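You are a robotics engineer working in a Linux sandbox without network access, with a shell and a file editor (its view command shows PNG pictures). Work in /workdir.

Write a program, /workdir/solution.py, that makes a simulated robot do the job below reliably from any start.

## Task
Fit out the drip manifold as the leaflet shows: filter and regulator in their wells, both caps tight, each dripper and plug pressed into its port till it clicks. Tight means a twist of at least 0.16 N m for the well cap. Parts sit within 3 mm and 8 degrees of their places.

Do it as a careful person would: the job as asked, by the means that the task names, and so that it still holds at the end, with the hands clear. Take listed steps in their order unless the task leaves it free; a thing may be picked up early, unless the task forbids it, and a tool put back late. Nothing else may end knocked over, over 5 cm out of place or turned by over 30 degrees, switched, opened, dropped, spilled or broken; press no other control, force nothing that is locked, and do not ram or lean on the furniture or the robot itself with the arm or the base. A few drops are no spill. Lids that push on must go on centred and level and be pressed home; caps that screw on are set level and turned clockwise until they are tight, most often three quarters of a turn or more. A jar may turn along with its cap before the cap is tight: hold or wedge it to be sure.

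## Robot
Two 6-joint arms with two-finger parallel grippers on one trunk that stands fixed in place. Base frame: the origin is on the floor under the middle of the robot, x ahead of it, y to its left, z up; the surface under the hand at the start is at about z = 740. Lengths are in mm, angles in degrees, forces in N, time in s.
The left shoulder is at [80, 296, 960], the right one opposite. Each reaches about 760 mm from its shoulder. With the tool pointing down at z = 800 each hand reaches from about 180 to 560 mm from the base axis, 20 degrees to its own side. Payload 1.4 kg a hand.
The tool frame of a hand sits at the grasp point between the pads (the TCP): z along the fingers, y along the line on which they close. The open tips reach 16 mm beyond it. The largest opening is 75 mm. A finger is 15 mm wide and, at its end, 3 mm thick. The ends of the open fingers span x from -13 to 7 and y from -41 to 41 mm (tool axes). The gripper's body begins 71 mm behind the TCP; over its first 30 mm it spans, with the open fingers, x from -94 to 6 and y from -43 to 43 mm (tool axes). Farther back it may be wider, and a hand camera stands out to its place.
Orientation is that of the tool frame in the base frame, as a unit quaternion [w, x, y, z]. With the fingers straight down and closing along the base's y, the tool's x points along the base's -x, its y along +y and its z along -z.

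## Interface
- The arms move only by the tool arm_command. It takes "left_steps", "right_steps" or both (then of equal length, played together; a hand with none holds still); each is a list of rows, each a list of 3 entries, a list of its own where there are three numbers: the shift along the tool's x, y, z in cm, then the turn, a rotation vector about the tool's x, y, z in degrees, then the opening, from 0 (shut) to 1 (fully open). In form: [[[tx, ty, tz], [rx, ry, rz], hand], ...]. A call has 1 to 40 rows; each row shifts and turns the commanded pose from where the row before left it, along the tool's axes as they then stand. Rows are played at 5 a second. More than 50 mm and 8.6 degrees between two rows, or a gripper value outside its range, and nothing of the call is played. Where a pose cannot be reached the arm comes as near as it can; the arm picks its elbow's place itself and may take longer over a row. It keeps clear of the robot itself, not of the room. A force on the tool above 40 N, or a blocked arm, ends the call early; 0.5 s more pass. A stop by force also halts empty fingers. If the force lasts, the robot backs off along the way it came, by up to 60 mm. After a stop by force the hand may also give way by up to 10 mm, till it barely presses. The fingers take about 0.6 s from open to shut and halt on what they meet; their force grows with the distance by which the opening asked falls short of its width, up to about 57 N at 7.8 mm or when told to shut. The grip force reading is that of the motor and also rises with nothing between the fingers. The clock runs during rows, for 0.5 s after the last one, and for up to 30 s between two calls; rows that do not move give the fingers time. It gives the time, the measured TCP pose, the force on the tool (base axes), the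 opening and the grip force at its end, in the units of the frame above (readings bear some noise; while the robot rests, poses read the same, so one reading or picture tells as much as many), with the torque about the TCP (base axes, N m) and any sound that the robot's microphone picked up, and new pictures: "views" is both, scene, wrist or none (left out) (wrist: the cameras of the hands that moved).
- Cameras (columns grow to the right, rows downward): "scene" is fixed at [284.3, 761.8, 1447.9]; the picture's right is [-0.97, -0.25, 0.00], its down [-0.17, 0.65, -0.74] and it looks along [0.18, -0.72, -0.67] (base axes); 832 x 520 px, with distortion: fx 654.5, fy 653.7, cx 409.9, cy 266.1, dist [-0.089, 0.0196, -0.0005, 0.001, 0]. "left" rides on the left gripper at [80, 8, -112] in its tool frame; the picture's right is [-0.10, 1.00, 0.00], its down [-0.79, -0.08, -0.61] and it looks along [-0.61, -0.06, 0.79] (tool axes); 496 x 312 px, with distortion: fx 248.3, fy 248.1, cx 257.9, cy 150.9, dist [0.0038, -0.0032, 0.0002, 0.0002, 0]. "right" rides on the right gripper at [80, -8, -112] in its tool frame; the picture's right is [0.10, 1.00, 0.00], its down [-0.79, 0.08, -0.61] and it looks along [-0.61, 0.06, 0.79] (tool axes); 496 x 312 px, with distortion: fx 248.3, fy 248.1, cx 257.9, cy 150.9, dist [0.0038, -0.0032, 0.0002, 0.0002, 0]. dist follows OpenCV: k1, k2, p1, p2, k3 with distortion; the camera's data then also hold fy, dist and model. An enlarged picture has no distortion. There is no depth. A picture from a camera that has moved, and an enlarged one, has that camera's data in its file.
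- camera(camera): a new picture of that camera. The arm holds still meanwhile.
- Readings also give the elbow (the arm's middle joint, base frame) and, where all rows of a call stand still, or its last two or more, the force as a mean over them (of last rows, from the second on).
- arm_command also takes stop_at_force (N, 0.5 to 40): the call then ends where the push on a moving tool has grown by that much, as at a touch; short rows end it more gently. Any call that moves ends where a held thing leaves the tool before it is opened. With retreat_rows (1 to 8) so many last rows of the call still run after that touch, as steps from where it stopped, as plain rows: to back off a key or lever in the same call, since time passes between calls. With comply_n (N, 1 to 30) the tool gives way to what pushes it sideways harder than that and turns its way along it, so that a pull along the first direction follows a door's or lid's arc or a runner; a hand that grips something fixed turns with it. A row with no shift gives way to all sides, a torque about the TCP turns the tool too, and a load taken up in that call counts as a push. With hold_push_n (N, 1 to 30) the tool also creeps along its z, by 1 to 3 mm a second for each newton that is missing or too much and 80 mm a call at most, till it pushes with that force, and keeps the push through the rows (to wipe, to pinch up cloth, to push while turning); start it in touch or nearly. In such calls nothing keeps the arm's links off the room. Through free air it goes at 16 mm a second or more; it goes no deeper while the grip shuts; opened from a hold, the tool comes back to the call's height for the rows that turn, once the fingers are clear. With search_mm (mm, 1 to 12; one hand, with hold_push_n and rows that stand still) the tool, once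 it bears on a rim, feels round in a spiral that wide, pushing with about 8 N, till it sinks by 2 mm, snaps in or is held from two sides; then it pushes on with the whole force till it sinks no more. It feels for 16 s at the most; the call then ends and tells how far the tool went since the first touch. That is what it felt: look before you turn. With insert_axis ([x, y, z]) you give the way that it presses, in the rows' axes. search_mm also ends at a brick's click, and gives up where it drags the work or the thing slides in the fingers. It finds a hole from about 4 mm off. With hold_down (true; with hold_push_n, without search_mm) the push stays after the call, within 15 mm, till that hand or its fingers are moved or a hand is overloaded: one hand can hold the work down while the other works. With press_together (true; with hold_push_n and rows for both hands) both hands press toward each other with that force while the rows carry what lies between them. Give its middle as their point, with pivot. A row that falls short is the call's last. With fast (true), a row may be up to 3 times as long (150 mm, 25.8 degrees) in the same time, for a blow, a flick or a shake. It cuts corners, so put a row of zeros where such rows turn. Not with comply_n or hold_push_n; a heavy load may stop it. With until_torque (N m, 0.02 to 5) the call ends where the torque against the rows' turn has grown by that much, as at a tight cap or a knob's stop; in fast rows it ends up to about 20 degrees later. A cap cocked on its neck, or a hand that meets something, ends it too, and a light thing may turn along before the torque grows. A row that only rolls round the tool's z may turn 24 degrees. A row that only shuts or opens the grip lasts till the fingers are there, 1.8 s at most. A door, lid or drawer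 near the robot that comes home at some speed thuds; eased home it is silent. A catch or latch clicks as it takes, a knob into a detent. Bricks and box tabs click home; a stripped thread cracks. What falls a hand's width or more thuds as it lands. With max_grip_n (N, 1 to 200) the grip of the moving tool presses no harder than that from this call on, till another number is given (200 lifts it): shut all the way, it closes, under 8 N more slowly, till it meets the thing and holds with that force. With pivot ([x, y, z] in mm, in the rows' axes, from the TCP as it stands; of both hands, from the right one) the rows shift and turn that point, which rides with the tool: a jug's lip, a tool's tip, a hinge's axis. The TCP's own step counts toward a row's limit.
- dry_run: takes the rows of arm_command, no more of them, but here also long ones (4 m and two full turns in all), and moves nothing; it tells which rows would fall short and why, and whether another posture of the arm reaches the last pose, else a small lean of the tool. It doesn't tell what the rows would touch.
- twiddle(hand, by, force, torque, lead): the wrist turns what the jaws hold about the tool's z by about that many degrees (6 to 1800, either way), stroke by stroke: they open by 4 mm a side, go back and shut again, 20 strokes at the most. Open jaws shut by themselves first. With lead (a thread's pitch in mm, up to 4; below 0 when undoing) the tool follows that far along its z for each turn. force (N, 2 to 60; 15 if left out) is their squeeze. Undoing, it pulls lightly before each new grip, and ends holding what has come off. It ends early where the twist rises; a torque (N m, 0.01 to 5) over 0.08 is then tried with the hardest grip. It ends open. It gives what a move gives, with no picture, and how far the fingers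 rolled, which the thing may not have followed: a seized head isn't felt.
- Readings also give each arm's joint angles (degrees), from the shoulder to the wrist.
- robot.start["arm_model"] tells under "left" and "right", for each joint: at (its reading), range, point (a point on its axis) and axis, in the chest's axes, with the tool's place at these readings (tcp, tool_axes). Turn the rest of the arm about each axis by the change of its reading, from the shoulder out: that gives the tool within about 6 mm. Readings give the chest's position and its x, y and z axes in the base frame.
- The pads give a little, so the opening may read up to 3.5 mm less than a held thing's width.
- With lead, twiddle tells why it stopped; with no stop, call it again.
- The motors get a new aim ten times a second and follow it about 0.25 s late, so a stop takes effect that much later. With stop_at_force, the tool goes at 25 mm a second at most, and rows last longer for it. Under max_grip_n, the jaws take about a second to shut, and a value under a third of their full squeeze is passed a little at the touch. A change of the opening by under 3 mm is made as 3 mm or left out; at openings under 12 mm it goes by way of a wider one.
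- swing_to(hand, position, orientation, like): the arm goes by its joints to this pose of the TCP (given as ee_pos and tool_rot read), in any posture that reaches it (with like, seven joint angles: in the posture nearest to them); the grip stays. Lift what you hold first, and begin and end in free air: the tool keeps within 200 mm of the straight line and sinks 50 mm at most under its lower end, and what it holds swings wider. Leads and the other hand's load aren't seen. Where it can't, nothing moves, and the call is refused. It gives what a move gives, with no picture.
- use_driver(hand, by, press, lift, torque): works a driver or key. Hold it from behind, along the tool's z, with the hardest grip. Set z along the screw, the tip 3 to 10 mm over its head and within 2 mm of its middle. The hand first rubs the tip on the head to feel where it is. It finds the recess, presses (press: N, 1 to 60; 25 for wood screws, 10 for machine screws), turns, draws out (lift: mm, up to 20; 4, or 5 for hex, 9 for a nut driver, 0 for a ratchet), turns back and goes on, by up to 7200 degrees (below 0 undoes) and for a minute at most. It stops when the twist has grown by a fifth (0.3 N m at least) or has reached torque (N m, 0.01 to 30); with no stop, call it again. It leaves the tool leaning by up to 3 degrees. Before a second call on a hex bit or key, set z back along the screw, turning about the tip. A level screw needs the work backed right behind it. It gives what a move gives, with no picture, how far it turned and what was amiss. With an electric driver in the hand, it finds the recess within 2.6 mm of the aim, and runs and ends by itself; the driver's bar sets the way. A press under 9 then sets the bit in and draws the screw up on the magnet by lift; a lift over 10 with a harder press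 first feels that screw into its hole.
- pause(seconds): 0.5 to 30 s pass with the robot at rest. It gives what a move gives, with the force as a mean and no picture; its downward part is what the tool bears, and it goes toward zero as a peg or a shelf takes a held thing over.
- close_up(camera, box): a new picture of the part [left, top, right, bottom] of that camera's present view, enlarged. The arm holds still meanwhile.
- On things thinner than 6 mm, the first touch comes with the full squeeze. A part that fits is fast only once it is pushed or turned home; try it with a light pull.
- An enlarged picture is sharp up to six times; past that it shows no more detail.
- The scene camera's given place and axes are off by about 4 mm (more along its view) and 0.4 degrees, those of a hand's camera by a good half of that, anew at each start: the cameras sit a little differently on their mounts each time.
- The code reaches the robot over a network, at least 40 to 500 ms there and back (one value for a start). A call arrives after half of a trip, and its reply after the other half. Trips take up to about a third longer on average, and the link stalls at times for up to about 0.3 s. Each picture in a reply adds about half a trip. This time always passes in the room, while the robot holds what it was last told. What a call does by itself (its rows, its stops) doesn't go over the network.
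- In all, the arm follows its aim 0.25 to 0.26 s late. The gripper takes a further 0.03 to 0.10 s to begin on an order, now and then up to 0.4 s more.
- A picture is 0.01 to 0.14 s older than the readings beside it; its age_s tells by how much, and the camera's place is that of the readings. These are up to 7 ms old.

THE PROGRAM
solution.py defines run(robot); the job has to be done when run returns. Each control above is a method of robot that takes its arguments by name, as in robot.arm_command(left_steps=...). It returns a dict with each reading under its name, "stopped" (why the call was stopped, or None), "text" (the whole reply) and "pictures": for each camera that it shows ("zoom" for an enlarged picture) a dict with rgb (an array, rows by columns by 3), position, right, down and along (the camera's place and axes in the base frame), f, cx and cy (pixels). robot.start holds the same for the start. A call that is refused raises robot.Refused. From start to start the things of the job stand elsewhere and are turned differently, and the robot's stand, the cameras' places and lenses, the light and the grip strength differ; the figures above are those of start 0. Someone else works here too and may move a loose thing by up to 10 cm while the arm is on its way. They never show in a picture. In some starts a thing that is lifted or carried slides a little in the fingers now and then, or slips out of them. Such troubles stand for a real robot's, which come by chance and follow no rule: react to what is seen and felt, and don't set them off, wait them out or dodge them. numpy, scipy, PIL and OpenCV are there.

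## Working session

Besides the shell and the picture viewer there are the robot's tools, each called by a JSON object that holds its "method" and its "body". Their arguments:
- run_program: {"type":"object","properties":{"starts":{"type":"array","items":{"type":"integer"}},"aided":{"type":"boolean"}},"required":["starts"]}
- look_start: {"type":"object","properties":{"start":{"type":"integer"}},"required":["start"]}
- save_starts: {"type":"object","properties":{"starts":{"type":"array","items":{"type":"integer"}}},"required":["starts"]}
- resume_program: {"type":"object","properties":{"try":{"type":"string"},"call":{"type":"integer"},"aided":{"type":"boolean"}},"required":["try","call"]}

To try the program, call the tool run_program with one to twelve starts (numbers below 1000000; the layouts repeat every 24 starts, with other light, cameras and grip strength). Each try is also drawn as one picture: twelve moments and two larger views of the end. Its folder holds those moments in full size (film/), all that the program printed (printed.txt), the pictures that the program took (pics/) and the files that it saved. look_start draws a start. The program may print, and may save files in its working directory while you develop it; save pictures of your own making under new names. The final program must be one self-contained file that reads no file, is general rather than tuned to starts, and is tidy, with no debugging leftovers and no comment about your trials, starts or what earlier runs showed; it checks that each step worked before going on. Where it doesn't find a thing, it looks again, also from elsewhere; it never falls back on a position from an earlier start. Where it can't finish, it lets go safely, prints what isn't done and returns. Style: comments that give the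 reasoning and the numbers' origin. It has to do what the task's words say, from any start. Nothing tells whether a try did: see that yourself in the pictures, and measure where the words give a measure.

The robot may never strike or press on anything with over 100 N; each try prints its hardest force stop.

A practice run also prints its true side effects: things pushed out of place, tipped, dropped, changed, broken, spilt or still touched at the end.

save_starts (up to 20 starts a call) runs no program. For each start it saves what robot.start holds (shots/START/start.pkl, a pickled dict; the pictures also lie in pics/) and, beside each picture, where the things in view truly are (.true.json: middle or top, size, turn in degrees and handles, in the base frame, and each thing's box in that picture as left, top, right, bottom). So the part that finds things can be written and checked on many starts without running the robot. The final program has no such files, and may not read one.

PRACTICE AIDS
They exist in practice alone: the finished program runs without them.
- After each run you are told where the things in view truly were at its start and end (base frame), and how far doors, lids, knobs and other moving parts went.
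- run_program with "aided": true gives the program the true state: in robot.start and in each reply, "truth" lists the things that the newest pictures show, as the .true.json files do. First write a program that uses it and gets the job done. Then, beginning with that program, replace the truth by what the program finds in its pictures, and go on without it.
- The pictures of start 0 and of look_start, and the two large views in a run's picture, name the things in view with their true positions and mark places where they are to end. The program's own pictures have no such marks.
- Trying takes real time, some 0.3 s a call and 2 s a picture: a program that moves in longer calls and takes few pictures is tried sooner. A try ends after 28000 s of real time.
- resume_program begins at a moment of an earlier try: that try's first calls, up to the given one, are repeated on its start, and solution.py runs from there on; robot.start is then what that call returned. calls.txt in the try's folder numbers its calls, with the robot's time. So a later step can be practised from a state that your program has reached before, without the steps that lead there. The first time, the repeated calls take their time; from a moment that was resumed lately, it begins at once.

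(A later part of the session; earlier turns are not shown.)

```bash
cd /workdir; cat src/55_arm.py; cat dev/ed.py dev/build.py dev/x0.py dev/probe.py dev/trace.py
```

```text
# --------------------------------------------------------------------------------------
# An arm. Its joints are springs with dry friction, and their readings are a little off.
# --------------------------------------------------------------------------------------

class Setback(Exception):
    """A step didn't work out; it may when it is tried afresh."""


STIFFNESS = np.radians([80, 80, 80, 10, 10, 10])        # N m a degree, from pressing on the bench
FRICTION = np.array([0.4, 1.3, 1.2, 0.95, 0.95, 0.9])   # degrees by which a joint trails its command
PLAY = np.array([0.2, 0.1, 0.1, 0.1, 0.1, 0.1])         # degrees by which a link trails its reading
MASSES = np.array([0.0, 0.65, 1.15, 0.7, 0.6, 0.4, 0.3])    # kg, lumped at the joints and the tool
SAG = np.array([0.0, 0.06, 0.04, 0.45, 0.7, 0.0])       # degrees that a link bends for each N m of weight
LEAST_STEP = np.array([0.15, 0.2, 0.3, 0.6, 0.4, 0.3])  # degrees that a joint jumps when it comes unstuck
JOINT_SETS = np.indices((2,) * 6).reshape(6, -1).T[1:]
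MISS_WEIGHTS = np.array([1, 1, 0.3, 0.25, 0.25, 0.1])   # of mm along and degrees about x, y, z
HOVER = 40.0    # mm above a part from where the hand looks at it and goes straight down


class Arm:
    """Joint angles and poses are the true ones unless they are called read or aimed."""

    def __init__(self, robot, side):
        self.robot, self.side = robot, side
        self.base, self.shift, self.offsets, self.sag, self.slack = np.eye(4), np.zeros(3), np.zeros(6), SAG, np.zeros(6)
        self.local = np.eye(4)                          # a correction that holds near the present posture
        self.lags = np.array([-FRICTION, FRICTION])     # aim minus reading, going down and going up
        self.rising, self.push, self.stopped = np.ones(6, int), 0.0, False
        self.clicks, self.popped = 0, False
        self._take(robot.start)
        self.goal, self.shunned = self.read, []         # where it last set out for, and postures that led to setbacks
        self.aim, self.opening, self.first_read = forward(side, self.read)[6], self.width, self.read
        # An idle arm waits out at its side. On the scene camera's side it lies low, or its elbow would hide the bench.
        in_view = robot.start["pictures"]["scene"]["position"][1] * OUTWARD[side] > 0
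        self.parked = np.array([95.0 * OUTWARD[side], *((48, 55, 45) if in_view else (-5, 105, 70)), 0, 0])
        self.mount = inv(self.aim) @ camera_pose(robot.start["pictures"][side])
        self.bench_colour = np.ones(3)
        self.held = self.grip = None                    # a part, and its pose in the tool frame

    def _take(self, reply):
        self.reply, self.width = reply, reply[self.side + "_width"]
        # A barb snaps as it goes home, and pops if it is knocked out again.
        self.clicks += bool(re.search("heard:.*(snap|click)", reply.get("text", "")))
        self.popped |= bool(re.search("heard:.*pop", reply.get("text", "")))
        yaw, lean, _, elbow, pitch, swing, roll = reply[self.side + "_joint angles"]
        sign = OUTWARD[self.side]
        read = np.array([-sign * yaw, lean, elbow, pitch, sign * (swing - 90), -sign * roll])
        # The angles come in tenths of a degree; the position reading is finer and sharpens them.
        slopes = jacobian(self.side, read)[:3]
        miss = reply[self.side + "_ee_pos"] - forward(self.side, read)[6, :3, 3]
        self.read = read + slopes.T @ np.linalg.solve(slopes @ slopes.T + 8 * np.eye(3), miss)

    def misreading(self, joints):
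        """True angles minus read ones: a fixed offset, and the links' bending under their weight."""
        frames = forward(self.side, joints)
        levers = frames[None, :, :3, 3] - frames[:6, None, :3, 3]
        moments = np.cross(np.einsum("jk,jkx->jx", np.triu(np.tile(MASSES, (6, 1))), levers), -9.81e-3 * UP)
        return self.offsets + self.sag * np.einsum("ni,nij,nj->n", moments, frames[:6, :3, :3], AXES)

    @property
    def joints(self):
        return self.read + self.misreading(self.read) - self.slack

    @property
    def tool(self):
        return self.tool_at(self.joints)

    @property
    def sinking(self):
        """The turn that lowers the tool by 1 mm at the shoulder alone, so that no other joint can jerk it aside."""
        return np.eye(6)[1] / -jacobian(self.side, self.joints)[2, 1]

    @property
    def is_parked(self):
        return abs(self.joints - self.parked).max() < 12

    def shift_share(self, joints):
        """The readings are also off by a shift. It fades as the arm straightens: sightings bear out
        only that share of it which 8 degrees at the elbow can make."""
        return 8 / np.maximum(abs(elbow_turn(joints, self.shift)), 8)

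    def tool_at(self, joints):
        return self.local @ self.base @ pose(self.shift * self.shift_share(joints)) @ forward(self.side, joints)[6]

    def solve(self, tools):
        """The joint angles for tool poses, and the degrees they have to spare (below 0: none)."""
        tools = inv(self.local @ self.base) @ tools
        places, share = tools[..., :3, 3].copy(), np.ones(tools.shape[:-2])
        for step in 0.5 ** np.arange(1, 9):
            tools[..., :3, 3] = places - share[..., None] * self.shift
            joints = inverse(self.side, tools)
            share = np.minimum(share + np.where(self.shift_share(joints) >= share, step, -step), 1)
        spare = np.minimum(joints - LOWEST - np.maximum(self.offsets, 0), HIGHEST - joints + np.minimum(self.offsets, 0))
        spare = np.min([spare.min(-1)] + [(abs(joints - bad).max(-1) - 15).clip(0.1) for bad in self.shunned], axis=0)
        return joints, np.nan_to_num(spare, nan=-90.0)

    def _rows_to(self, aim):
        """Rows from the present aim to a new one, each within 50 mm and 8.6 degrees."""
        start, whole = self.aim, inv(self.aim) @ aim
        count = int(max(norm(whole[:3, 3]) / 48, norm(rotvec(whole)) / 8.4)) + 1
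        rows = []
        for i in range(count):
            goal = blend(start, aim, (i + 1) / count)
            step, self.aim = inv(self.aim) @ goal, goal
            rows.append([(step[:3, 3] / 10).tolist(), rotvec(step).tolist(), float(np.clip(self.opening / 75, 0, 1))])
        return rows

    def reset_aim(self):
        """Rows only shift the aim, and after a stop or hard work it is no longer known. In free air, set it outright."""
        aim = forward(self.side, self.read)[6]
        with suppress(self.robot.Refused):
            self._take(self.robot.swing_to(
                hand=self.side, position=aim[:3, 3].tolist(), like=list(self.reply[self.side + "_joint angles"]),
                orientation=np.roll(Rotation.from_matrix(aim[:3, :3]).as_quat(), 1).tolist()))
            self.aim, self.lags = aim, np.array([-FRICTION, FRICTION])

    def back_off(self):
        """After a stop, go straight up till the hand is in free air."""
        start = self.tool[2, 3]
        for _ in range(4):
            if self.tool[2, 3] < start + 25:
                with suppress(Setback):
                    self._play(self._rows_to(raised(self.aim, 25)))
        self.stopped = False
        self.reset_aim()

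    def _play(self, rows, **options):
        moves = np.abs([row[:2] for row in rows]).max() > 1e-3
        for first in range(0, len(rows), 40):
            self._take(self.robot.arm_command(**{self.side + "_steps": rows[first:first + 40]}, **options))
            if self.reply["stopped"] or moves and "out of reach" in self.reply["text"]:
                reason = self.reply["stopped"] or "out of reach"
                self.aim, self.push, self.stopped = forward(self.side, self.read)[6], 0.0, True
                raise Setback(f"the {self.side} arm stopped: {reason}")

    def follow(self, path, push=0.0, touching=False, **options):
        """Go through joint angles, one a row, each joint aimed ahead by what it trails.
        With a push (N, downward) the springs are wound up to give that force by the end."""
        before, last, rows = self.read, self.joints, []
        pushes = np.linspace(self.push, push, len(path) + 1)
        for i, joints in enumerate(path):
            moves = abs(joints - last) > 0.04
            rising = np.where(moves, joints > last, self.rising)
            turns_back, self.rising = (rising != self.rising).any(), rising
            if turns_back and i == 0:
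                rows += self._rows_to(self._aim_for(last, pushes[0]))
            last = np.where(moves, joints, last)
            rows += self._rows_to(self._aim_for(last, pushes[i + 1]))
        self.push = push
        try:
            self._play(rows + self._rows_to(self.aim), **options)
        finally:
            self.slack = np.clip(self.slack + self.read - before, -PLAY, PLAY)
        if not (push or touching):
            self._learn_lags(before)

    def _aim_for(self, joints, push):
        torques = -push * np.degrees(jacobian(self.side, joints)[2]) / 1000
        ahead = self.lags[self.rising, range(6)] + PLAY * (2 * self.rising - 1) + torques * (1 / STIFFNESS + self.sag)
        return forward(self.side, joints - self.misreading(joints) + ahead)[6]

    def _learn_lags(self, before):
        """In free air, what a joint now trails is its lag in the direction that it went."""
        this, other, sign = (self.rising, range(6)), (1 - self.rising, range(6)), 2 * self.rising - 1
        lags = inverse(self.side, self.aim) - self.read
        self.lags[this] = np.where(np.isnan(lags), self.lags[this], lags)
        if abs(self.read - before).max() > 20:
            # After a long way the change is one of weight, and holds for the other direction too.
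            self.lags[other] = self.lags[this] - 2 * FRICTION * sign
        else:
            # A lag far from what friction explains comes from an unforeseen touch.
            self.lags[this] = self.lags[other] + sign * np.clip(self.lags[1] - self.lags[0], 0.6 * FRICTION, 3.6 * FRICTION)

    def straight(self, goal, step=20.0):
        """The joint angles along the straight way to a pose, at most `step` mm or half as many degrees apart."""
        start = self.tool
        whole = inv(start) @ goal
        count = int(max(norm(whole[:3, 3]), 2.5 * norm(rotvec(whole))) / step) + 1
        path = self.solve(np.array([blend(start, goal, (i + 1) / count) for i in range(count)]))[0]
        if np.isnan(path).any():
            raise Setback(f"the {self.side} arm can't reach there")
        return path

    def move(self, goal, step=20.0, **options):
        self.follow(self.straight(goal, step), **options)

    def rise(self, height=HOVER):
        """Straight up, or where that is out of reach, at the shoulder alone."""
        if self.solve(raised(self.tool, height))[1] > -2:
            self.move(raised(self.tool, height), 10)
        else:
            self.follow([self.joints - up * self.sinking for up in np.linspace(0, height, 5)[1:]])

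    def settle(self, goal, within, point=(0, 0, 0)):
        """Correct till a point of the tool is that near to its place, above all sideways. Each joint that
        moves adds its own jerk, so each time only those joints move that promise the least miss."""
        for _ in range(10):
            lever = self.tool[:3, :3] @ point
            miss = np.r_[apply(goal, point) - apply(self.tool, point), rotvec(goal @ inv(self.tool))] * MISS_WEIGHTS
            if norm(miss) < within:
                return
            shifts, turns = np.split(jacobian(self.side, self.joints).T, 2, axis=1)
            slopes = JOINT_SETS[:, :, None] * np.c_[shifts + np.cross(np.radians(turns), lever), turns] * MISS_WEIGHTS
            steps = np.linalg.solve(slopes @ slopes.transpose(0, 2, 1) + 0.003 * np.eye(6), slopes @ miss[:, None])[..., 0]
            steps = np.sign(steps) * np.maximum(abs(steps), LEAST_STEP)
            left = norm(miss - np.einsum("nj,njk->nk", steps, slopes)) ** 2 + norm(0.4 * LEAST_STEP * norm(slopes)) ** 2
            self.follow([self.joints + steps[left.argmin()]])

    def set_fingers(self, width, force=200):
        self.opening = width
        self._play(self._rows_to(self.aim) * 2, max_grip_n=force)

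    def look(self, points=None):
        """A sharp picture of the hand camera's whole view, or of the part round some points."""
        picture = close_up(self.robot, self.side, self.tool @ self.mount, points)
        return View(picture, self.tool @ self.mount, self.bench_colour, self.cover(self.width))

    def cover(self, width):
        """What of the hand is in its camera's view, in the camera's frame."""
        return (fingers(width) + GRIPPER_RAIL).moved(inv(self.mount))


def close_up(robot, camera, place, points):
    lens = robot.start["pictures"][camera]
    size = np.array(lens["rgb"].shape[1::-1])
    low, span = np.zeros(2), size
    if points is not None:
        local = apply(inv(place), points)
        pixels = (lens["cx"], lens["cy"]) + lens["f"] * local[:, :2] / np.maximum(local[:, 2:], 1.0)
        pixels = np.clip(pixels, 0, size)
        span = size * np.clip((np.ptp(pixels, axis=0) / size).max(), 1 / 5, 1)
        low = np.clip((pixels.min(0) + pixels.max(0) - span) / 2, 0, size - span)
    return robot.close_up(camera=camera, box=[int(edge) for edge in np.r_[low, low + span]])["pictures"]["zoom"]


def sub(f,old,new,n=1):
    import glob
    f=glob.glob(f'/workdir/src/{f}*.py')[0] if f[0].isdigit() else '/workdir/dev/'+f+'.py'
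    s=open(f).read();assert s.count(old)>=1,('missing',f,old[:60]);assert n==0 or s.count(old)==n,('count',s.count(old),old[:60])
    open(f,'w').write(s.replace(old,new))
def between(f,a,b,new):
    import glob
    f=glob.glob(f'/workdir/src/{f}*.py')[0] if f[0].isdigit() else '/workdir/dev/'+f+'.py'
    s=open(f).read();i=s.index(a);j=s.index(b,i+1) if b else len(s)
    open(f,'w').write(s[:i]+new+s[j:])
import sys,glob
s=''.join(open(f).read() for f in sorted(glob.glob('/workdir/src/[0-9]*.py')))
for f in sys.argv[1:]: s+='\n'+open('/workdir/dev/'+f+'.py').read()
open('/workdir/solution.py','w').write(s.rstrip()+'\n')
compile(s,'solution.py','exec');print(len(s.splitlines()),'lines')
import sys,pickle
np.set_printoptions(precision=2,suppress=True,linewidth=190)
def quiet(): sys.stdout=open('out.txt','w',buffering=1)
def extra(r): return [x for x in r['text'].split('\n') if not x.startswith(('left_','right_','chest','time')) and 'joints allow' not in x]
DOWN=np.diag([-1.,1,-1])
def toolR(az,tilt=0,roll=0): return rot(z=az)@rot(y=-tilt)@DOWN@rot(z=roll)
def jgo(a,q,speed=6):
    if np.ndim(q)==2:
        q,sp=a.solve(q);assert sp>-1,(q,sp)
    q0=a.joints;n=int(abs(q-q0).max()/speed*1.3)+2
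    a.follow([q0+(q-q0)*(1-np.cos(np.pi*(i+1)/n))/2 for i in range(n)])
def park(a): jgo(a,np.array([85*OUTWARD[a.side],-5,105,70,0,0.]))
# ---- development probe: logs and overlays
import time as _t, os as _os
_N=[0];_ROBOT=[None];_TRUTH={};_NOW=[0.]
def _draw(v,B,gap=1.):
    im=np.clip(v.rgb[:,:,::-1]*[118,135,145],0,255).astype(np.uint8).copy()
    if B.pieces:
        for u in v.project(B.edges(v.eye,gap)[0]):
            if abs(u).max()<3000: cv2.circle(im,tuple((u*16).astype(int)),8,(0,255,0),-1,cv2.LINE_AA,4)
    return im
def shot(v,B,tag,gap=1.):
    _N[0]+=1;cv2.imwrite('o%03d_%s.jpg'%(_N[0],tag.replace(' ','_')),_draw(v,B,gap));return 'o%03d'%_N[0]
def log(*a): print('%6.1f #%d'%(_NOW[0],_CALLS[0]),*a,file=_LOG,flush=True)
_PIC=[0];_LOG=None;_CALLS=[0]
_KEY={'red dripper':'red dripper','green dripper':'green dripper','blue dripper':'blue dripper','plug':'blanking plug','filter':'mesh filter','regulator':'pressure regulator','cap':'well cap'}
def truth_of(kind,place):
    if place is None: return ''
    m=apply(place,kind.middle);T=[t for t in _TRUTH.get('t') or [] if t['name']==_KEY[kind.name]]
    s='at %s yaw %.0f tilt %.1f'%(m.round(1),heading(place[:,2]),angle(place[:3,2],UP))
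    if T:
        t=min(T,key=lambda t:norm(t['centre']-m));s+=' | TRUE err %s yaw %s tilt %s'%((m-t['centre']).round(1),t['yaw'],t['tilt'])
    return s
class _Abort(BaseException): pass
class _Spy:
    def __init__(s,r): s._r=r;s.start=r.start;s.Refused=r.Refused
    def __getattr__(s,n):
        def f(**k):
            r=getattr(s._r,n)(**k);_CALLS[0]+=1;_NOW[0]=r.get('time',_NOW[0])
            if n=='close_up':_PIC[0]+=1
            if _PIC[0]>330 or _CALLS[0]>2200: raise _Abort
            if r.get('truth'):
                _TRUTH['t']=r['truth'];S=_TRUTH.setdefault('seen',{})
                for t in r['truth']:
                    key=(*t['centre'],t['yaw'],t['tilt']);L=S.setdefault(t['name'],[])
                    if key not in L:
                        if len(L)>=(2 if t['name'][:3] in 'red gre blu bla wel' else 1) and t['name']!=_TRUTH.get('busy'): log('   CHANGED',t['name'],key)
                        L.append(key)
            if n!='close_up':
                e=[x for x in extra(r) if x and not x.startswith('truth')]
                if e or r['stopped']: log('   <',n,r['stopped'] or '',e)
            return r
        return f
def spy(robot):
    global _LOG
    _LOG=open('log.txt','w');return _Spy(robot)
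_frp=fit_resting_part
def fit_resting_part(view,kind,near,others,*a,**k):
    keep('rest',view,kind=kind.name,near=near,others=others)
    p,q=_frp(view,kind,near,others,*a,**k)
    log('rest',kind.name,'q %.2f'%q,truth_of(kind,p),shot(view,kind.at(p) if p is not None else Body(),'rest_%s_%.2f'%(kind.name,q)))
    return Fit(p,q)
_sm=Eyes.sight_manifold
def _sight(s,view,freedom,*a,**k):
    p0=view.place;_Q[0]=0;ok=_sm(s,view,freedom,*a,**k);m=view.place@inv(p0)
    log('sight',ok,'q %.2f'%_Q[0],apply(m,freedom.pivot)-freedom.pivot,rotvec(m),shot(view,s.place.things(),'man_%.2f'%_Q[0],2.5));return ok
Eyes.sight_manifold=_sight
_fe=fit_edges;_Q=[0]
def fit_edges(*a,**k):
    r=_fe(*a,**k);_Q[0]=max(_Q[0],r[1]);return r
_vi=View.__init__
def _vinit(s,picture,place,bench,*a,**k):
    _vi(s,picture,place,bench,*a,**k);s._pic=picture['rgb'];s._bench=bench
View.__init__=_vinit
def keep(tag,v,**k):
    with open('views.pkl','ab') as f: pickle.dump(_plain(dict(k,tag=tag,n=_N[0]+1,pic=cv2.imencode('.png',v._pic)[1],bench=v._bench,place=v.place,cover=v.cover,f=v.f,cx=v.centre[0],cy=v.centre[1],truth=_TRUTH.get('t'))),f)
def _plain(x):
    if isinstance(x,dict): return {k:_plain(v) for k,v in x.items()}
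    if isinstance(x,Body): return ('Body',[(type(s).__name__,dict(c=s.hull.points,p=s.paint) if isinstance(s,Hull) else s.__dict__,pl) for s,pl in x.pieces])
    if isinstance(x,Freedom): return ('Freedom',x.__dict__)
    return x
# ---- development trace of the job
def _wrap(cls,name,pre=None,post=None):
    f=getattr(cls,name)
    def g(s,*a,**k):
        st=pre(s,*a,**k) if pre else None
        try: r=f(s,*a,**k)
        except Setback as e:
            if not hasattr(e,'_l'): e._l=1;log('SETBACK in',name,':',e)
            raise
        if post: post(s,r,st,*a,**k)
        return r
    setattr(cls,name,g)
def _T(kind,near):
    T=[t for t in _TRUTH.get('t') or [] if t['name']==_KEY[kind.name]]
    if not T: return ''
    t=min(T,key=lambda t:norm(t['centre']-near));return 'TRUE %s y%.0f t%.0f'%(t['centre'],t['yaw'],t['tilt'])
def _hd(h): T=h.tool;return '%.2f %s L%.0f sl%.0f g%s sk%s open%.0f q%s'%(h.merit,h.arm.side,np.degrees(np.arctan2(-T[2,0],-T[2,2])),np.degrees(np.arcsin(T[2,1])),h.grip.lean,h.grip.skew,h.opening,h.arm.solve(T)[0].round())
def _busy(kind): _TRUTH['busy']=_KEY[kind.name]
_wrap(Hands,'pick_up',lambda s,p,h:(_busy(p.kind),log('PICK',p.kind.name,p.middle.round(),_hd(h))),lambda s,r,st,p,h:log('  picked w %.1f/%.1f F %.0f'%(h.arm.width,h.grip.width,h.arm.reply[h.arm.side+'_gripper_force']),'vs plan',apply(h.arm.grip,p.kind.middle)-apply(h.grip.pose,p.kind.middle),'%.1f deg'%angle(h.arm.grip[:3,2],h.grip.pose[:3,2])))
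_wrap(Hands,'set_down',lambda s,a,g=None:log('SET DOWN',None if g is None else g[:3,3].round()))
_SEAT=[None]
def _ins(s,a,seat): _SEAT[0]=seat;log('INSERT',seat.kind.name,seat.mouth[:2].round(),_hd(s.hold_for(a,seat.rest)) if s.hold_for(a,seat.rest).merit else 'NO HOLD');_TRIES[0]=0
_TRIES=[0]
def _ins2(s,r,st,a,seat): _SEAT[0]=None;log('  inserted tries',_TRIES[0],'fast',seat.fast,_T(seat.kind,seat.mouth))
_wrap(Hands,'insert',_ins,_ins2)
def _fol(a,r,st,path,push=0,**k):
    if push and push!=3 or push and _SEAT[0]:
        e=''
        if _SEAT[0] and push<10: e=inv(pose(_SEAT[0].rest[:3,3]))@a.tool@a.grip;e='%s -> %s tilt %.1f %s'%(st.round(1),e[:3,3].round(1),angle(e[:3,2],UP),_T(_SEAT[0].kind,_SEAT[0].mouth));_TRIES[0]+=push==1.5 and len(path)>1
        log('  push',push,e or (apply(a.tool,[5,0,16])-_PS[0].home[:3,3]-UP*(55 if _PS[0].in_well else 25)).round(1),a.reply[a.side+'_force'])
    elif push: _TW.append(a.reply[a.side+'_moment'][2])
_TW=[]
_wrap(Arm,'follow',lambda a,*x,**k:(a.tool@a.grip-_SEAT[0].rest)[:3,3] if _SEAT[0] and a.grip is not None else np.zeros(3),_fol)
def _set(a,r,st,goal,within,point=(0,0,0)):
    if _CALLS[0]-st>5: log('  settle n',_CALLS[0]-st,within,apply(goal,point)-apply(a.tool,point),rotvec(goal@inv(a.tool)),'lags',a.lags.round(1).tolist())
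_wrap(Arm,'settle',lambda *a,**k:_CALLS[0],_set)
_wrap(Hands,'press',lambda s,seat:(_SEAT.__setitem__(0,None),_PS.__setitem__(0,seat),log('PRESS',seat.kind.name)))
_PS=[None]
_wrap(Hands,'screw',lambda s,seat:(_SEAT.__setitem__(0,None),_TW.clear(),log('SCREW stroke',3*len(s.plan_stroke(seat)[1]))),lambda s,r,st,seat:log('  twists n',len(_TW),'median %.2f'%np.median(_TW),_TW[-12:]))
_wrap(Hands,'recover',lambda s:_SEAT.__setitem__(0,None))
def _drift(a):
    d=(forward(a.side,a.read+a.lags.mean(0))[6]-forward(a.side,a.read)[6])[:3,3]
    if norm(d)>7: log('  drift',a.side,d.round())
_wrap(Arm,'reset_aim',_drift)
_LV=[None]
_wrap(Arm,'look',None,lambda a,r,st,*x:_LV.__setitem__(0,r))
def _truepose(s,kind,near):
    T=[t for t in _TRUTH.get('t') or [] if t['name']==_KEY[kind.name]]
    if not T or _W[0] is None: return None
    t=min(T,key=lambda t:norm(t['centre']-near));return apply(_W[0],t['centre']),t['tilt']
_W=[None]
def _ch(s,r,g,a):
    k=a.held.kind;keep('hand',_LV[0],kind=k.name,grip=g,others=s.place.things().moved(inv(a.tool)));P=a.tool@a.grip;m=apply(P,k.middle);t=_truepose(s,k,m)
    log('  inhand',r,'q %.2f'%_QH[0],'moved',(apply(a.grip,k.middle)-apply(g,k.middle)).round(1),'%.1f deg'%angle(a.grip[:3,2],g[:3,2]),'w %.1f'%a.width,'' if t is None else 'ERR %s %.0f'%((m-t[0]).round(1),angle(P[:3,2],UP)-t[1]),shot(_LV[0],k.at(a.grip),'hand'))
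_wrap(Eyes,'check_hold',lambda s,a:a.grip,_ch)
_fh=fit_held_part;_QH=[0];_EV=[];_ev=evidence;_rf=refit;_RF=[None]
def fit_held_part(*a):
    r=_fh(*a);_QH[0]=r.quality;return r
def refit(*a):
    _RF[0]=_rf(*a);return _RF[0]
def evidence(*a):
    e=_ev(*a);_EV.append((e,_RF[0]));return e
def _me(s,r,st,a,seat):
    if not _EV: return log('  sits: no sighting')
    ev,f=max(_EV,key=lambda x:x[0]);e=inv(seat.home)@f.place;keep('seat',_LV[0],kind=seat.kind.name,home=seat.home,others=s.place.things([seat.part]))
    log('  sits',r,seat.kind.name,'q %.2f e %.0f'%(f.quality,ev),e[:3,3].round(1),'tilt %.1f'%angle(e[:3,2],UP),_T(seat.kind,seat.mouth),shot(_LV[0],seat.kind.at(f.place),'seat'))
_wrap(Eyes,'sits_right',lambda *a:_EV.clear(),_me)
for _n in ('inspect','fetch','fill'): _wrap(Job,_n)
_wrap(Eyes,'seek',lambda s,k:s.missing() and log('SEEK',[k.name for k in s.missing()]))
_wrap(Hands,'rake',lambda s,r:(_busy(r.part.kind),log('RAKE',r.part.kind.name,r.part.middle.round(),'%.2f'%r.merit,r.arm.side,r.arm.solve(r.start)[0].round(),'lean %.0f'%angle(r.start[:3,2],-UP),(r.end-r.start)[:2,3].round())))
def _gb(s,r,st):
    s=s.eyes
    log('BEARINGS missing',[k.name for k in s.missing()],'M',s.place.manifold[:2,3],'%.1f'%heading(s.place.manifold[:,0]))
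    for a in s.place.arms: log('  arm',a.side,apply(a.base,shoulder(a.side))-shoulder(a.side),a.shift.round(),a.offsets.round(1))
    b=_TRUTH.get('seen',{}).get('dripper block')
    if b: _W[0]=s.place.manifold@inv(pose((*b[0][:2],740),rot(z=b[0][3]+90))@pose([-10,280,0]))
_wrap(Job,'get_bearings',None,_gb)
_DOWN=[None]
_wrap(Hands,'set_down',lambda s,a,g=None:_DOWN.__setitem__(0,a.held))
_wrap(Eyes,'look_again',lambda *a:_DOWN.__setitem__(0,None))
_wrap(Arm,'_play',None,lambda a,*x,**k:_DOWN[0] and a.held is None and log('    sd w%.0f'%a.width,a.tool[:3,3].round(),_T(_DOWN[0].kind,a.tool[:3,3])))
_wrap(Hands,'level_cap')
_run=run
def run(robot):
    t0=_t.time()
    try: _run(spy(robot))
    except _Abort: print('ABORTED')
    log('END real %.0f s cpu %.0f s pics %d'%(_t.time()-t0,_t.process_time(),_PIC[0]))
```

```bash
cd /workdir; grep -h "sits .* cap" runs/02[5-7]_*/log.txt | awk '{$1="";$2="";print}' | grep -v " 810" | cut -c1-120 | head -70
```

```text
  sits True cap q 0.81 e 109 [-0.2 -0.4 8.6] tilt 0.1 TRUE [480.0, 245.0, 819.0] y-7 t0 o064
  sits True cap q 0.76 e 110 [-0.3 -0.4 8.3] tilt 0.3 TRUE [480.0, 318.0, 819.0] y9 t0 o074
  sits True cap q 0.87 e 114 [-0.2 -0.3 8.5] tilt 0.2 TRUE [480.0, 145.0, 819.0] y-14 t0 o054
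  sits True cap q 0.83 e 109 [-0.1 -0.3 8.3] tilt 0.4 TRUE [480.0, 218.0, 819.0] y95 t0 o064
  sits True cap q 0.88 e 113 [-0.1 -0.2 8.5] tilt 0.2 TRUE [480.0, 95.0, 819.0] y-128 t0 o051
  sits False cap q 0.11 e -22 [-0.2 0.4 11.9] tilt 0.7 TRUE [476.0, 169.0, 820.0] y-158 t6 o061
  sits False cap q 0.17 e 1 [-0.5 -0.1 10.3] tilt 1.5 TRUE [476.0, 169.0, 820.0] y-158 t6 o063
  sits False cap q 0.09 e -15 [-0.5 -0.3 9.4] tilt 1.3 TRUE [476.0, 169.0, 820.0] y-158 t6 o065
  sits False cap q 0.49 e 54 [ 0.2 -0.4 6.1] tilt 2.2 TRUE [476.0, 169.0, 820.0] y-158 t6 o067
  sits True cap q 0.90 e 120 [-0.2 -0.6 8.2] tilt 0.4 TRUE [480.0, 68.0, 819.0] y103 t0 o057
  sits True cap q 0.91 e 107 [-0.1 -0.1 8.8] tilt 0.6 TRUE [480.0, -5.0, 819.0] y-166 t0 o067
  sits True cap q 0.86 e 113 [-0.2 -0.2 8.9] tilt 0.8 TRUE [480.0, -5.0, 819.0] y-166 t0 o069
  sits True cap q 0.91 e 117 [-0. -0. 8.9] tilt 0.7 TRUE [480.0, -5.0, 819.0] y-166 t0 o071
  sits True cap q 0.90 e 107 [-0. -0.1 8.9] tilt 0.7 TRUE [480.0, -5.0, 819.0] y-166 t0 o073
  sits True cap q 0.82 e 108 [ 0. -0.1 8.9] tilt 0.6 TRUE [480.0, -5.0, 819.0] y-166 t0 o075
  sits True cap q 0.89 e 116 [-0.3 -0.3 8.1] tilt 0.1 TRUE [480.0, 18.0, 819.0] y-101 t0 o051
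  sits True cap q 0.86 e 111 [-0.1 -0.2 7. ] tilt 0.3 TRUE [480.0, 18.0, 817.0] y49 t0 o053
  sits True cap q 0.89 e 101 [-1.2 -0.4 6.5] tilt 4.2 TRUE [480.0, 18.0, 817.0] y49 t0 o055
  sits True cap q 0.84 e 108 [-0. -0.3 8.6] tilt 0.6 TRUE [480.0, -55.0, 819.0] y86 t0 o071
  sits True cap q 0.76 e 113 [-0.2 -0.2 8.4] tilt 0.0 TRUE [480.0, 218.0, 819.0] y-29 t0 o063
  sits True cap q 0.77 e 112 [ 0.1 -0.3 8.8] tilt 0.1 TRUE [480.0, 145.0, 819.0] y-145 t0 o073
  sits True cap q 0.75 e 116 [ 0.1 -0.3 8.6] tilt 0.2 TRUE [529.0, -221.0, 819.0] y-123 t0 o051
  sits True cap q 0.79 e 123 [ 0.1 -0.2 8.9] tilt 0.1 TRUE [477.0, -272.0, 819.0] y-43 t0 o061
  sits True cap q 0.91 e 127 [-0.2 -0.2 8.2] tilt 0.1 TRUE [480.0, 168.0, 819.0] y-165 t0 o057
  sits True cap q 0.87 e 132 [-0.2 -0.2 8.6] tilt 0.2 TRUE [480.0, 95.0, 819.0] y81 t0 o067
  sits True cap q 0.71 e 110 [-0.1 -0.3 8.4] tilt 0.2 TRUE [480.0, 218.0, 819.0] y103 t0 o056
  sits True cap q 0.88 e 133 [-0.1 -0.2 8.7] tilt 0.1 TRUE [480.0, 145.0, 819.0] y-173 t0 o066
  sits True cap q 0.82 e 122 [ 0.1 -0.3 8.7] tilt 0.1 TRUE [480.0, 95.0, 819.0] y-122 t0 o053
  sits True cap q 0.81 e 119 [-0.2 -0.3 8.1] tilt 0.2 TRUE [480.0, 168.0, 819.0] y97 t0 o063
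  sits True cap q 0.78 e 112 [ 0.2 -0.1 9.1] tilt 0.0 TRUE [480.0, -55.0, 819.0] y-45 t0 o057
  sits True cap q 0.90 e 128 [-0.3 -0.2 8.7] tilt 0.1 TRUE [480.0, 18.0, 819.0] y-175 t0 o067
  sits True cap q 0.88 e 118 [-0.1 -0.1 8.6] tilt 0.4 TRUE [480.0, 68.0, 819.0] y98 t0 o059
  sits True cap q 0.92 e 126 [ 0.2 -0.2 8.7] tilt 0.4 TRUE [480.0, -5.0, 819.0] y-179 t0 o070
  sits True cap q 0.80 e 114 [-0.3 -0.5 8.2] tilt 0.3 TRUE [480.0, 218.0, 819.0] y107 t0 o059
  sits True cap q 0.79 e 129 [-0.1 -0.5 8.6] tilt 0.2 TRUE [480.0, 145.0, 819.0] y-177 t0 o069
  sits True cap q 0.87 e 126 [ 0.2 -0.3 8.8] tilt 0.1 TRUE [442.0, -308.0, 819.0] y-101 t0 o051
  sits True cap q 0.71 e 118 [ 0.2 -0.4 8.5] tilt 0.1 TRUE [494.0, -256.0, 819.0] y80 t0 o062
  sits True cap q 0.72 e 112 [-0.1 -0.6 8.2] tilt 0.2 TRUE [480.0, 18.0, 819.0] y103 t0 o053
  sits True cap q 0.82 e 129 [ 0.2 -0.3 8.8] tilt 0.1 TRUE [480.0, -55.0, 819.0] y-95 t0 o063
  sits True cap q 0.84 e 115 [-0.3 -0.3 8.5] tilt 0.2 TRUE [480.0, 218.0, 819.0] y69 t0 o053
  sits True cap q 0.81 e 121 [-0.2 -0.5 8.5] tilt 0.0 TRUE [480.0, 145.0, 819.0] y35 t0 o063
  sits True cap q 0.91 e 130 [-0.4 -0.3 8.4] tilt 0.1 TRUE [480.0, 68.0, 819.0] y-17 t0 o051
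  sits True cap q 0.79 e 126 [ 0.1 -0.2 9. ] tilt 0.0 TRUE [480.0, -5.0, 819.0] y14 t0 o061
  sits True cap q 0.71 e 112 [ 0. -0.3 9. ] tilt 0.1 TRUE [480.0, -5.0, 819.0] y14 t0 o063
  sits True cap q 0.74 e 111 [-0. -0.4 8.8] tilt 0.2 TRUE [480.0, -5.0, 819.0] y14 t0 o065
  sits True cap q 0.85 e 118 [-0.4 -0.3 8.1] tilt 0.3 TRUE [480.0, 218.0, 819.0] y94 t0 o050
  sits True cap q 0.85 e 117 [-0.2 -0.4 8.5] tilt 0.0 TRUE [480.0, 145.0, 819.0] y-73 t0 o060
  sits True cap q 0.85 e 122 [-0.2 -0.4 8.2] tilt 0.3 TRUE [480.0, 18.0, 819.0] y-17 t0 o054
  sits True cap q 0.76 e 107 [ 0.2 -0.1 9. ] tilt 0.1 TRUE [480.0, -55.0, 819.0] y3 t0 o064
  sits True cap q 0.87 e 125 [-0.4 -0.4 7.9] tilt 0.1 TRUE [480.0, 18.0, 819.0] y-40 t0 o063
  sits True cap q 0.82 e 121 [ 0.3 -0.3 8.7] tilt 0.2 TRUE [480.0, -55.0, 819.0] y-170 t0 o074
  sits True cap q 0.62 e 50 [-1.6 -1.5 12.1] tilt 3.2 TRUE [477.0, 215.0, 821.0] y69 t5 o054
  sits False cap q 0.07 e -31 [ 0.1 0.2 -0.1] tilt 1.0 TRUE [496.0, 303.0, 756.0] y-56 t0 o056
  sits False cap q 0.00 e -47 [ 0. -0. 8.6] tilt 0.3 TRUE [496.0, 303.0, 756.0] y-56 t0 o058
  sits False cap q 0.00 e -51 [ 0. -0. 8.8] tilt 0.3 TRUE [496.0, 303.0, 756.0] y-56 t0 o060
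  sits True cap q 0.81 e 124 [-0.1 -0.3 8.2] tilt 0.2 TRUE [480.0, 218.0, 819.0] y-77 t0 o073
  sits True cap q 0.89 e 127 [-0.2 -0.4 8.5] tilt 0.3 TRUE [480.0, 145.0, 819.0] y46 t0 o087
```

```bash
cd /workdir; cat dev/mock.py dev/lay.py | head -150
```

```text
# the whole job on a kinematic stand-in (no physics, no pictures): finds planning dead ends
from lay import *
from multiprocessing import Pool
import traceback
class Ref(Exception): pass
def play(arg):
    s,seed=arg;rng=np.random.default_rng(seed);W=layout(s);W.robot.Refused=Ref;job=Job(W.robot);job.place=job.eyes.place=job.hands.place=W;out=[];ev=[];worst=[99,'']
    for a in W.arms:
        a.offsets=rng.normal(size=6)*(0.3,0.5,0.4,3.2,1.6,1.6);t,r=(forward(a.side,a.first_read+o)[6,:3,3] for o in(a.offsets,0));a.shift=r-t
    for k in KINDS:
        while sum(p.kind is k for p in W.parts)<k.count: W.parts.append(Part(k,[p for p in W.parts if p.kind is k][0].place));W.parts[-1].hidden=1
    def scatter(p,far,tilt=False):
        for _ in range(200):
            d=rot(z=rng.uniform(0,360))[:,0]*rng.uniform(.3,1)*far;spot=np.r_[(p.middle+d)[:2],740]
            new=p.kind.resting(spot,rng.uniform(0,360),rng.choice(p.kind.tilts) if tilt else p.kind.tilts[0])
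            if W.things([p]).distance(apply(new,np.linspace(0,1,4)[:,None]*2*p.kind.middle),99).min()>p.kind.radius+(1 if tilt else 6) and spot[0]>230: p.place=new;return
    [scatter(p,120) for p in W.parts if hasattr(p,'hidden')]
    if seed>=100:
        for p in rng.choice(W.parts,3,replace=False): scatter(p,100,seed>=200)
    def follow(a,path,push=0,touching=False,**k):
        q=np.array(path[-1]);a.read=q-a.misreading(q);a.read=q-a.misreading(a.read);a.width=a.width if a.held else a.opening
    def setf(a,w,f=200): a.opening=w;a.width=w or a.width
    Arm.follow=follow;Arm.set_fingers=setf;Arm.reset_aim=lambda a:None
    Job.get_bearings=lambda e:[W.park(a) for a in W.arms];Eyes.seek=lambda e,k:None;Eyes.correct_near=lambda *a:None;Eyes.look_again=lambda *a:np.eye(4);Eyes.check_hold=lambda *a:True;Eyes.sits_right=lambda *a:True
    def lose(e,p,how): raise Setback('%s at %s tilt %.0f %s'%(p.kind.name,p.middle.round(),angle(p.place[:3,2],UP),how))
    Eyes.lose=lose
    class H(Hands):
        def pick_up(h,p,hold):
            ev.append('%s%.0f'%(p.kind.name[0],10*hold.merit));super().pick_up(p,hold);hold.arm.width=hold.grip.width-1.5
        def insert(h,a,seat):
            t=h.line_up(a,seat);a.move(t);seat.part=a.held;seat.part.place=seat.home if seat.in_well and rng.random()<.5 else seat.rest;h.let_go(a,seat.part);ev.append(' ')
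        def press(h,seat):
            seat.part.place=seat.home;super().press(seat)
        def screw(h,seat):
            a,st=h.plan_stroke(seat);a.opening=62;h.come_over(a,raised(st[-1],9));a.move(st[rng.integers(len(st))]);seat.fast=True;seat.part.place=seat.home;h.let_go(a,seat.part);ev.append('[%d] '%(3*len(st)))
        def rake(h,r): ev.append('R%s%.0f'%(r.part.middle[:2].round(),angle(r.part.place[:3,2],UP)));super().rake(r)
    job.hands=H(W,job.eyes);t=time.time()
    job.persist=lambda step,*a:step(*a)
    try: job.do();[W.park(a) for a in W.arms]
    except Setback as e: out.append('SETBACK %s in %s'%(e,[f.name for f in traceback.extract_tb(e.__traceback__)][4:]))
    except Exception as e: out.append(traceback.format_exc()[-600:])
    return '%d/%d %.0fs %s %s'%(s,seed,time.time()-t,''.join(ev),' '.join(out))
if __name__=='__main__':
    seed=int(sys.argv[1]);S=[int(x) for x in sys.argv[2:]] or range(24)
    for r in Pool(2).imap(play,[(s,seed+s) for s in S]): print(r,flush=True)
from common import *
class R: pass
SEATS={'filter':[(*FILTER_WELL,25)],'regulator':[(*REGULATOR_WELL,25)],'cap':[(*FILTER_WELL,54),(*REGULATOR_WELL,54)],
'red dripper':[NEAR_PORTS[0],FAR_PORTS[2]],'green dripper':[FAR_PORTS[0],NEAR_PORTS[3]],'blue dripper':[NEAR_PORTS[1],FAR_PORTS[3]],'plug':[FAR_PORTS[1],NEAR_PORTS[2]]}
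LF=[(205,70),(227,39),(201,-114),(181,-44),(249,108),(231,-69),(234,78),(273,24),(208,98),(222,-50),(184,62),(231,122),(226,-111),(265,-114),(254,120),(184,82),(268,-109),(212,-98),(225,-112),(241,83),(232,-45),(251,23),(242,47),(239,-72)]
def layout(s):
    r=R();r.start=pickle.load(open(f'/workdir/shots/{s}/start.pkl','rb'));W=Workplace(r);W.manifold=trueM(s)
    W.block=W.manifold@pose((10,-280,0));W.leaflet=W.manifold@pose((*LF[s],0))
    for t in things(s):
        k=KIND.get(t['name'][:3])
        if k: W.parts.append(Part(k,k.resting(np.r_[t['centre'][:2],740],t['yaw']+180*(k is PLUG),min(k.tilts,key=lambda x:abs(x-t['tilt'])))))
    return W
def desc(h):
    if h is None or h.arm is None: return '-'
    T=h.tool
    return '%.2f%s(L%.0f sl%.0f g%.0f sk%.0f e%.0f room%.1f)'%(h.merit,h.arm.side[0],np.degrees(np.arctan2(-T[2,0],-T[2,2])),np.degrees(np.arcsin(T[2,1])),h.grip.lean,h.grip.skew,h.arm.solve(T)[0][2],W.room(h.arm,T[None],h.opening,[p])[0])
if __name__=='__main__':
  for s in map(int,sys.argv[1:]):
    W=layout(s);t0=time.time();o=[];P0=[p.place for p in W.parts]
    for k in KINDS:
        for p,st in zip([p for p in W.parts if p.kind is k],SEATS[k.name]):
            seat=W.manifold@pose((*st,41.5)[:3]);puts=grips_at_seat(W,p,seat);h=best_take(W,p,p.place,puts);d=k.name[:3]+' '+desc(h);m=h.merit;c='%.0f'%(10*m)
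            if m<.3:
                sh=plan_shifting(W,p,puts);d+=' S%.2f '%sh.merit+desc(sh.take);m=max(m,sh.merit);c='S%.0f'%(10*m)
            if m<.2:
                P1=[x.place for x in W.parts]
                for x,y in zip(W.parts,P0):x.place=y
                sh=plan_shifting(W,p,puts);d+=' E%.2f '%sh.merit+desc(sh.take);m=max(m,sh.merit);c='E%.0f'%(10*m)
                for x,y in zip(W.parts,P1):x.place=y
            o.append('\n   '+d+' at %s'%p.middle[:2].round() if m<.15 else c)
            p.place=seat
    print(s,'%.0fs'%(time.time()-t0),' '.join(sorted(o,key=lambda x:len(x)>3)),flush=True)
```

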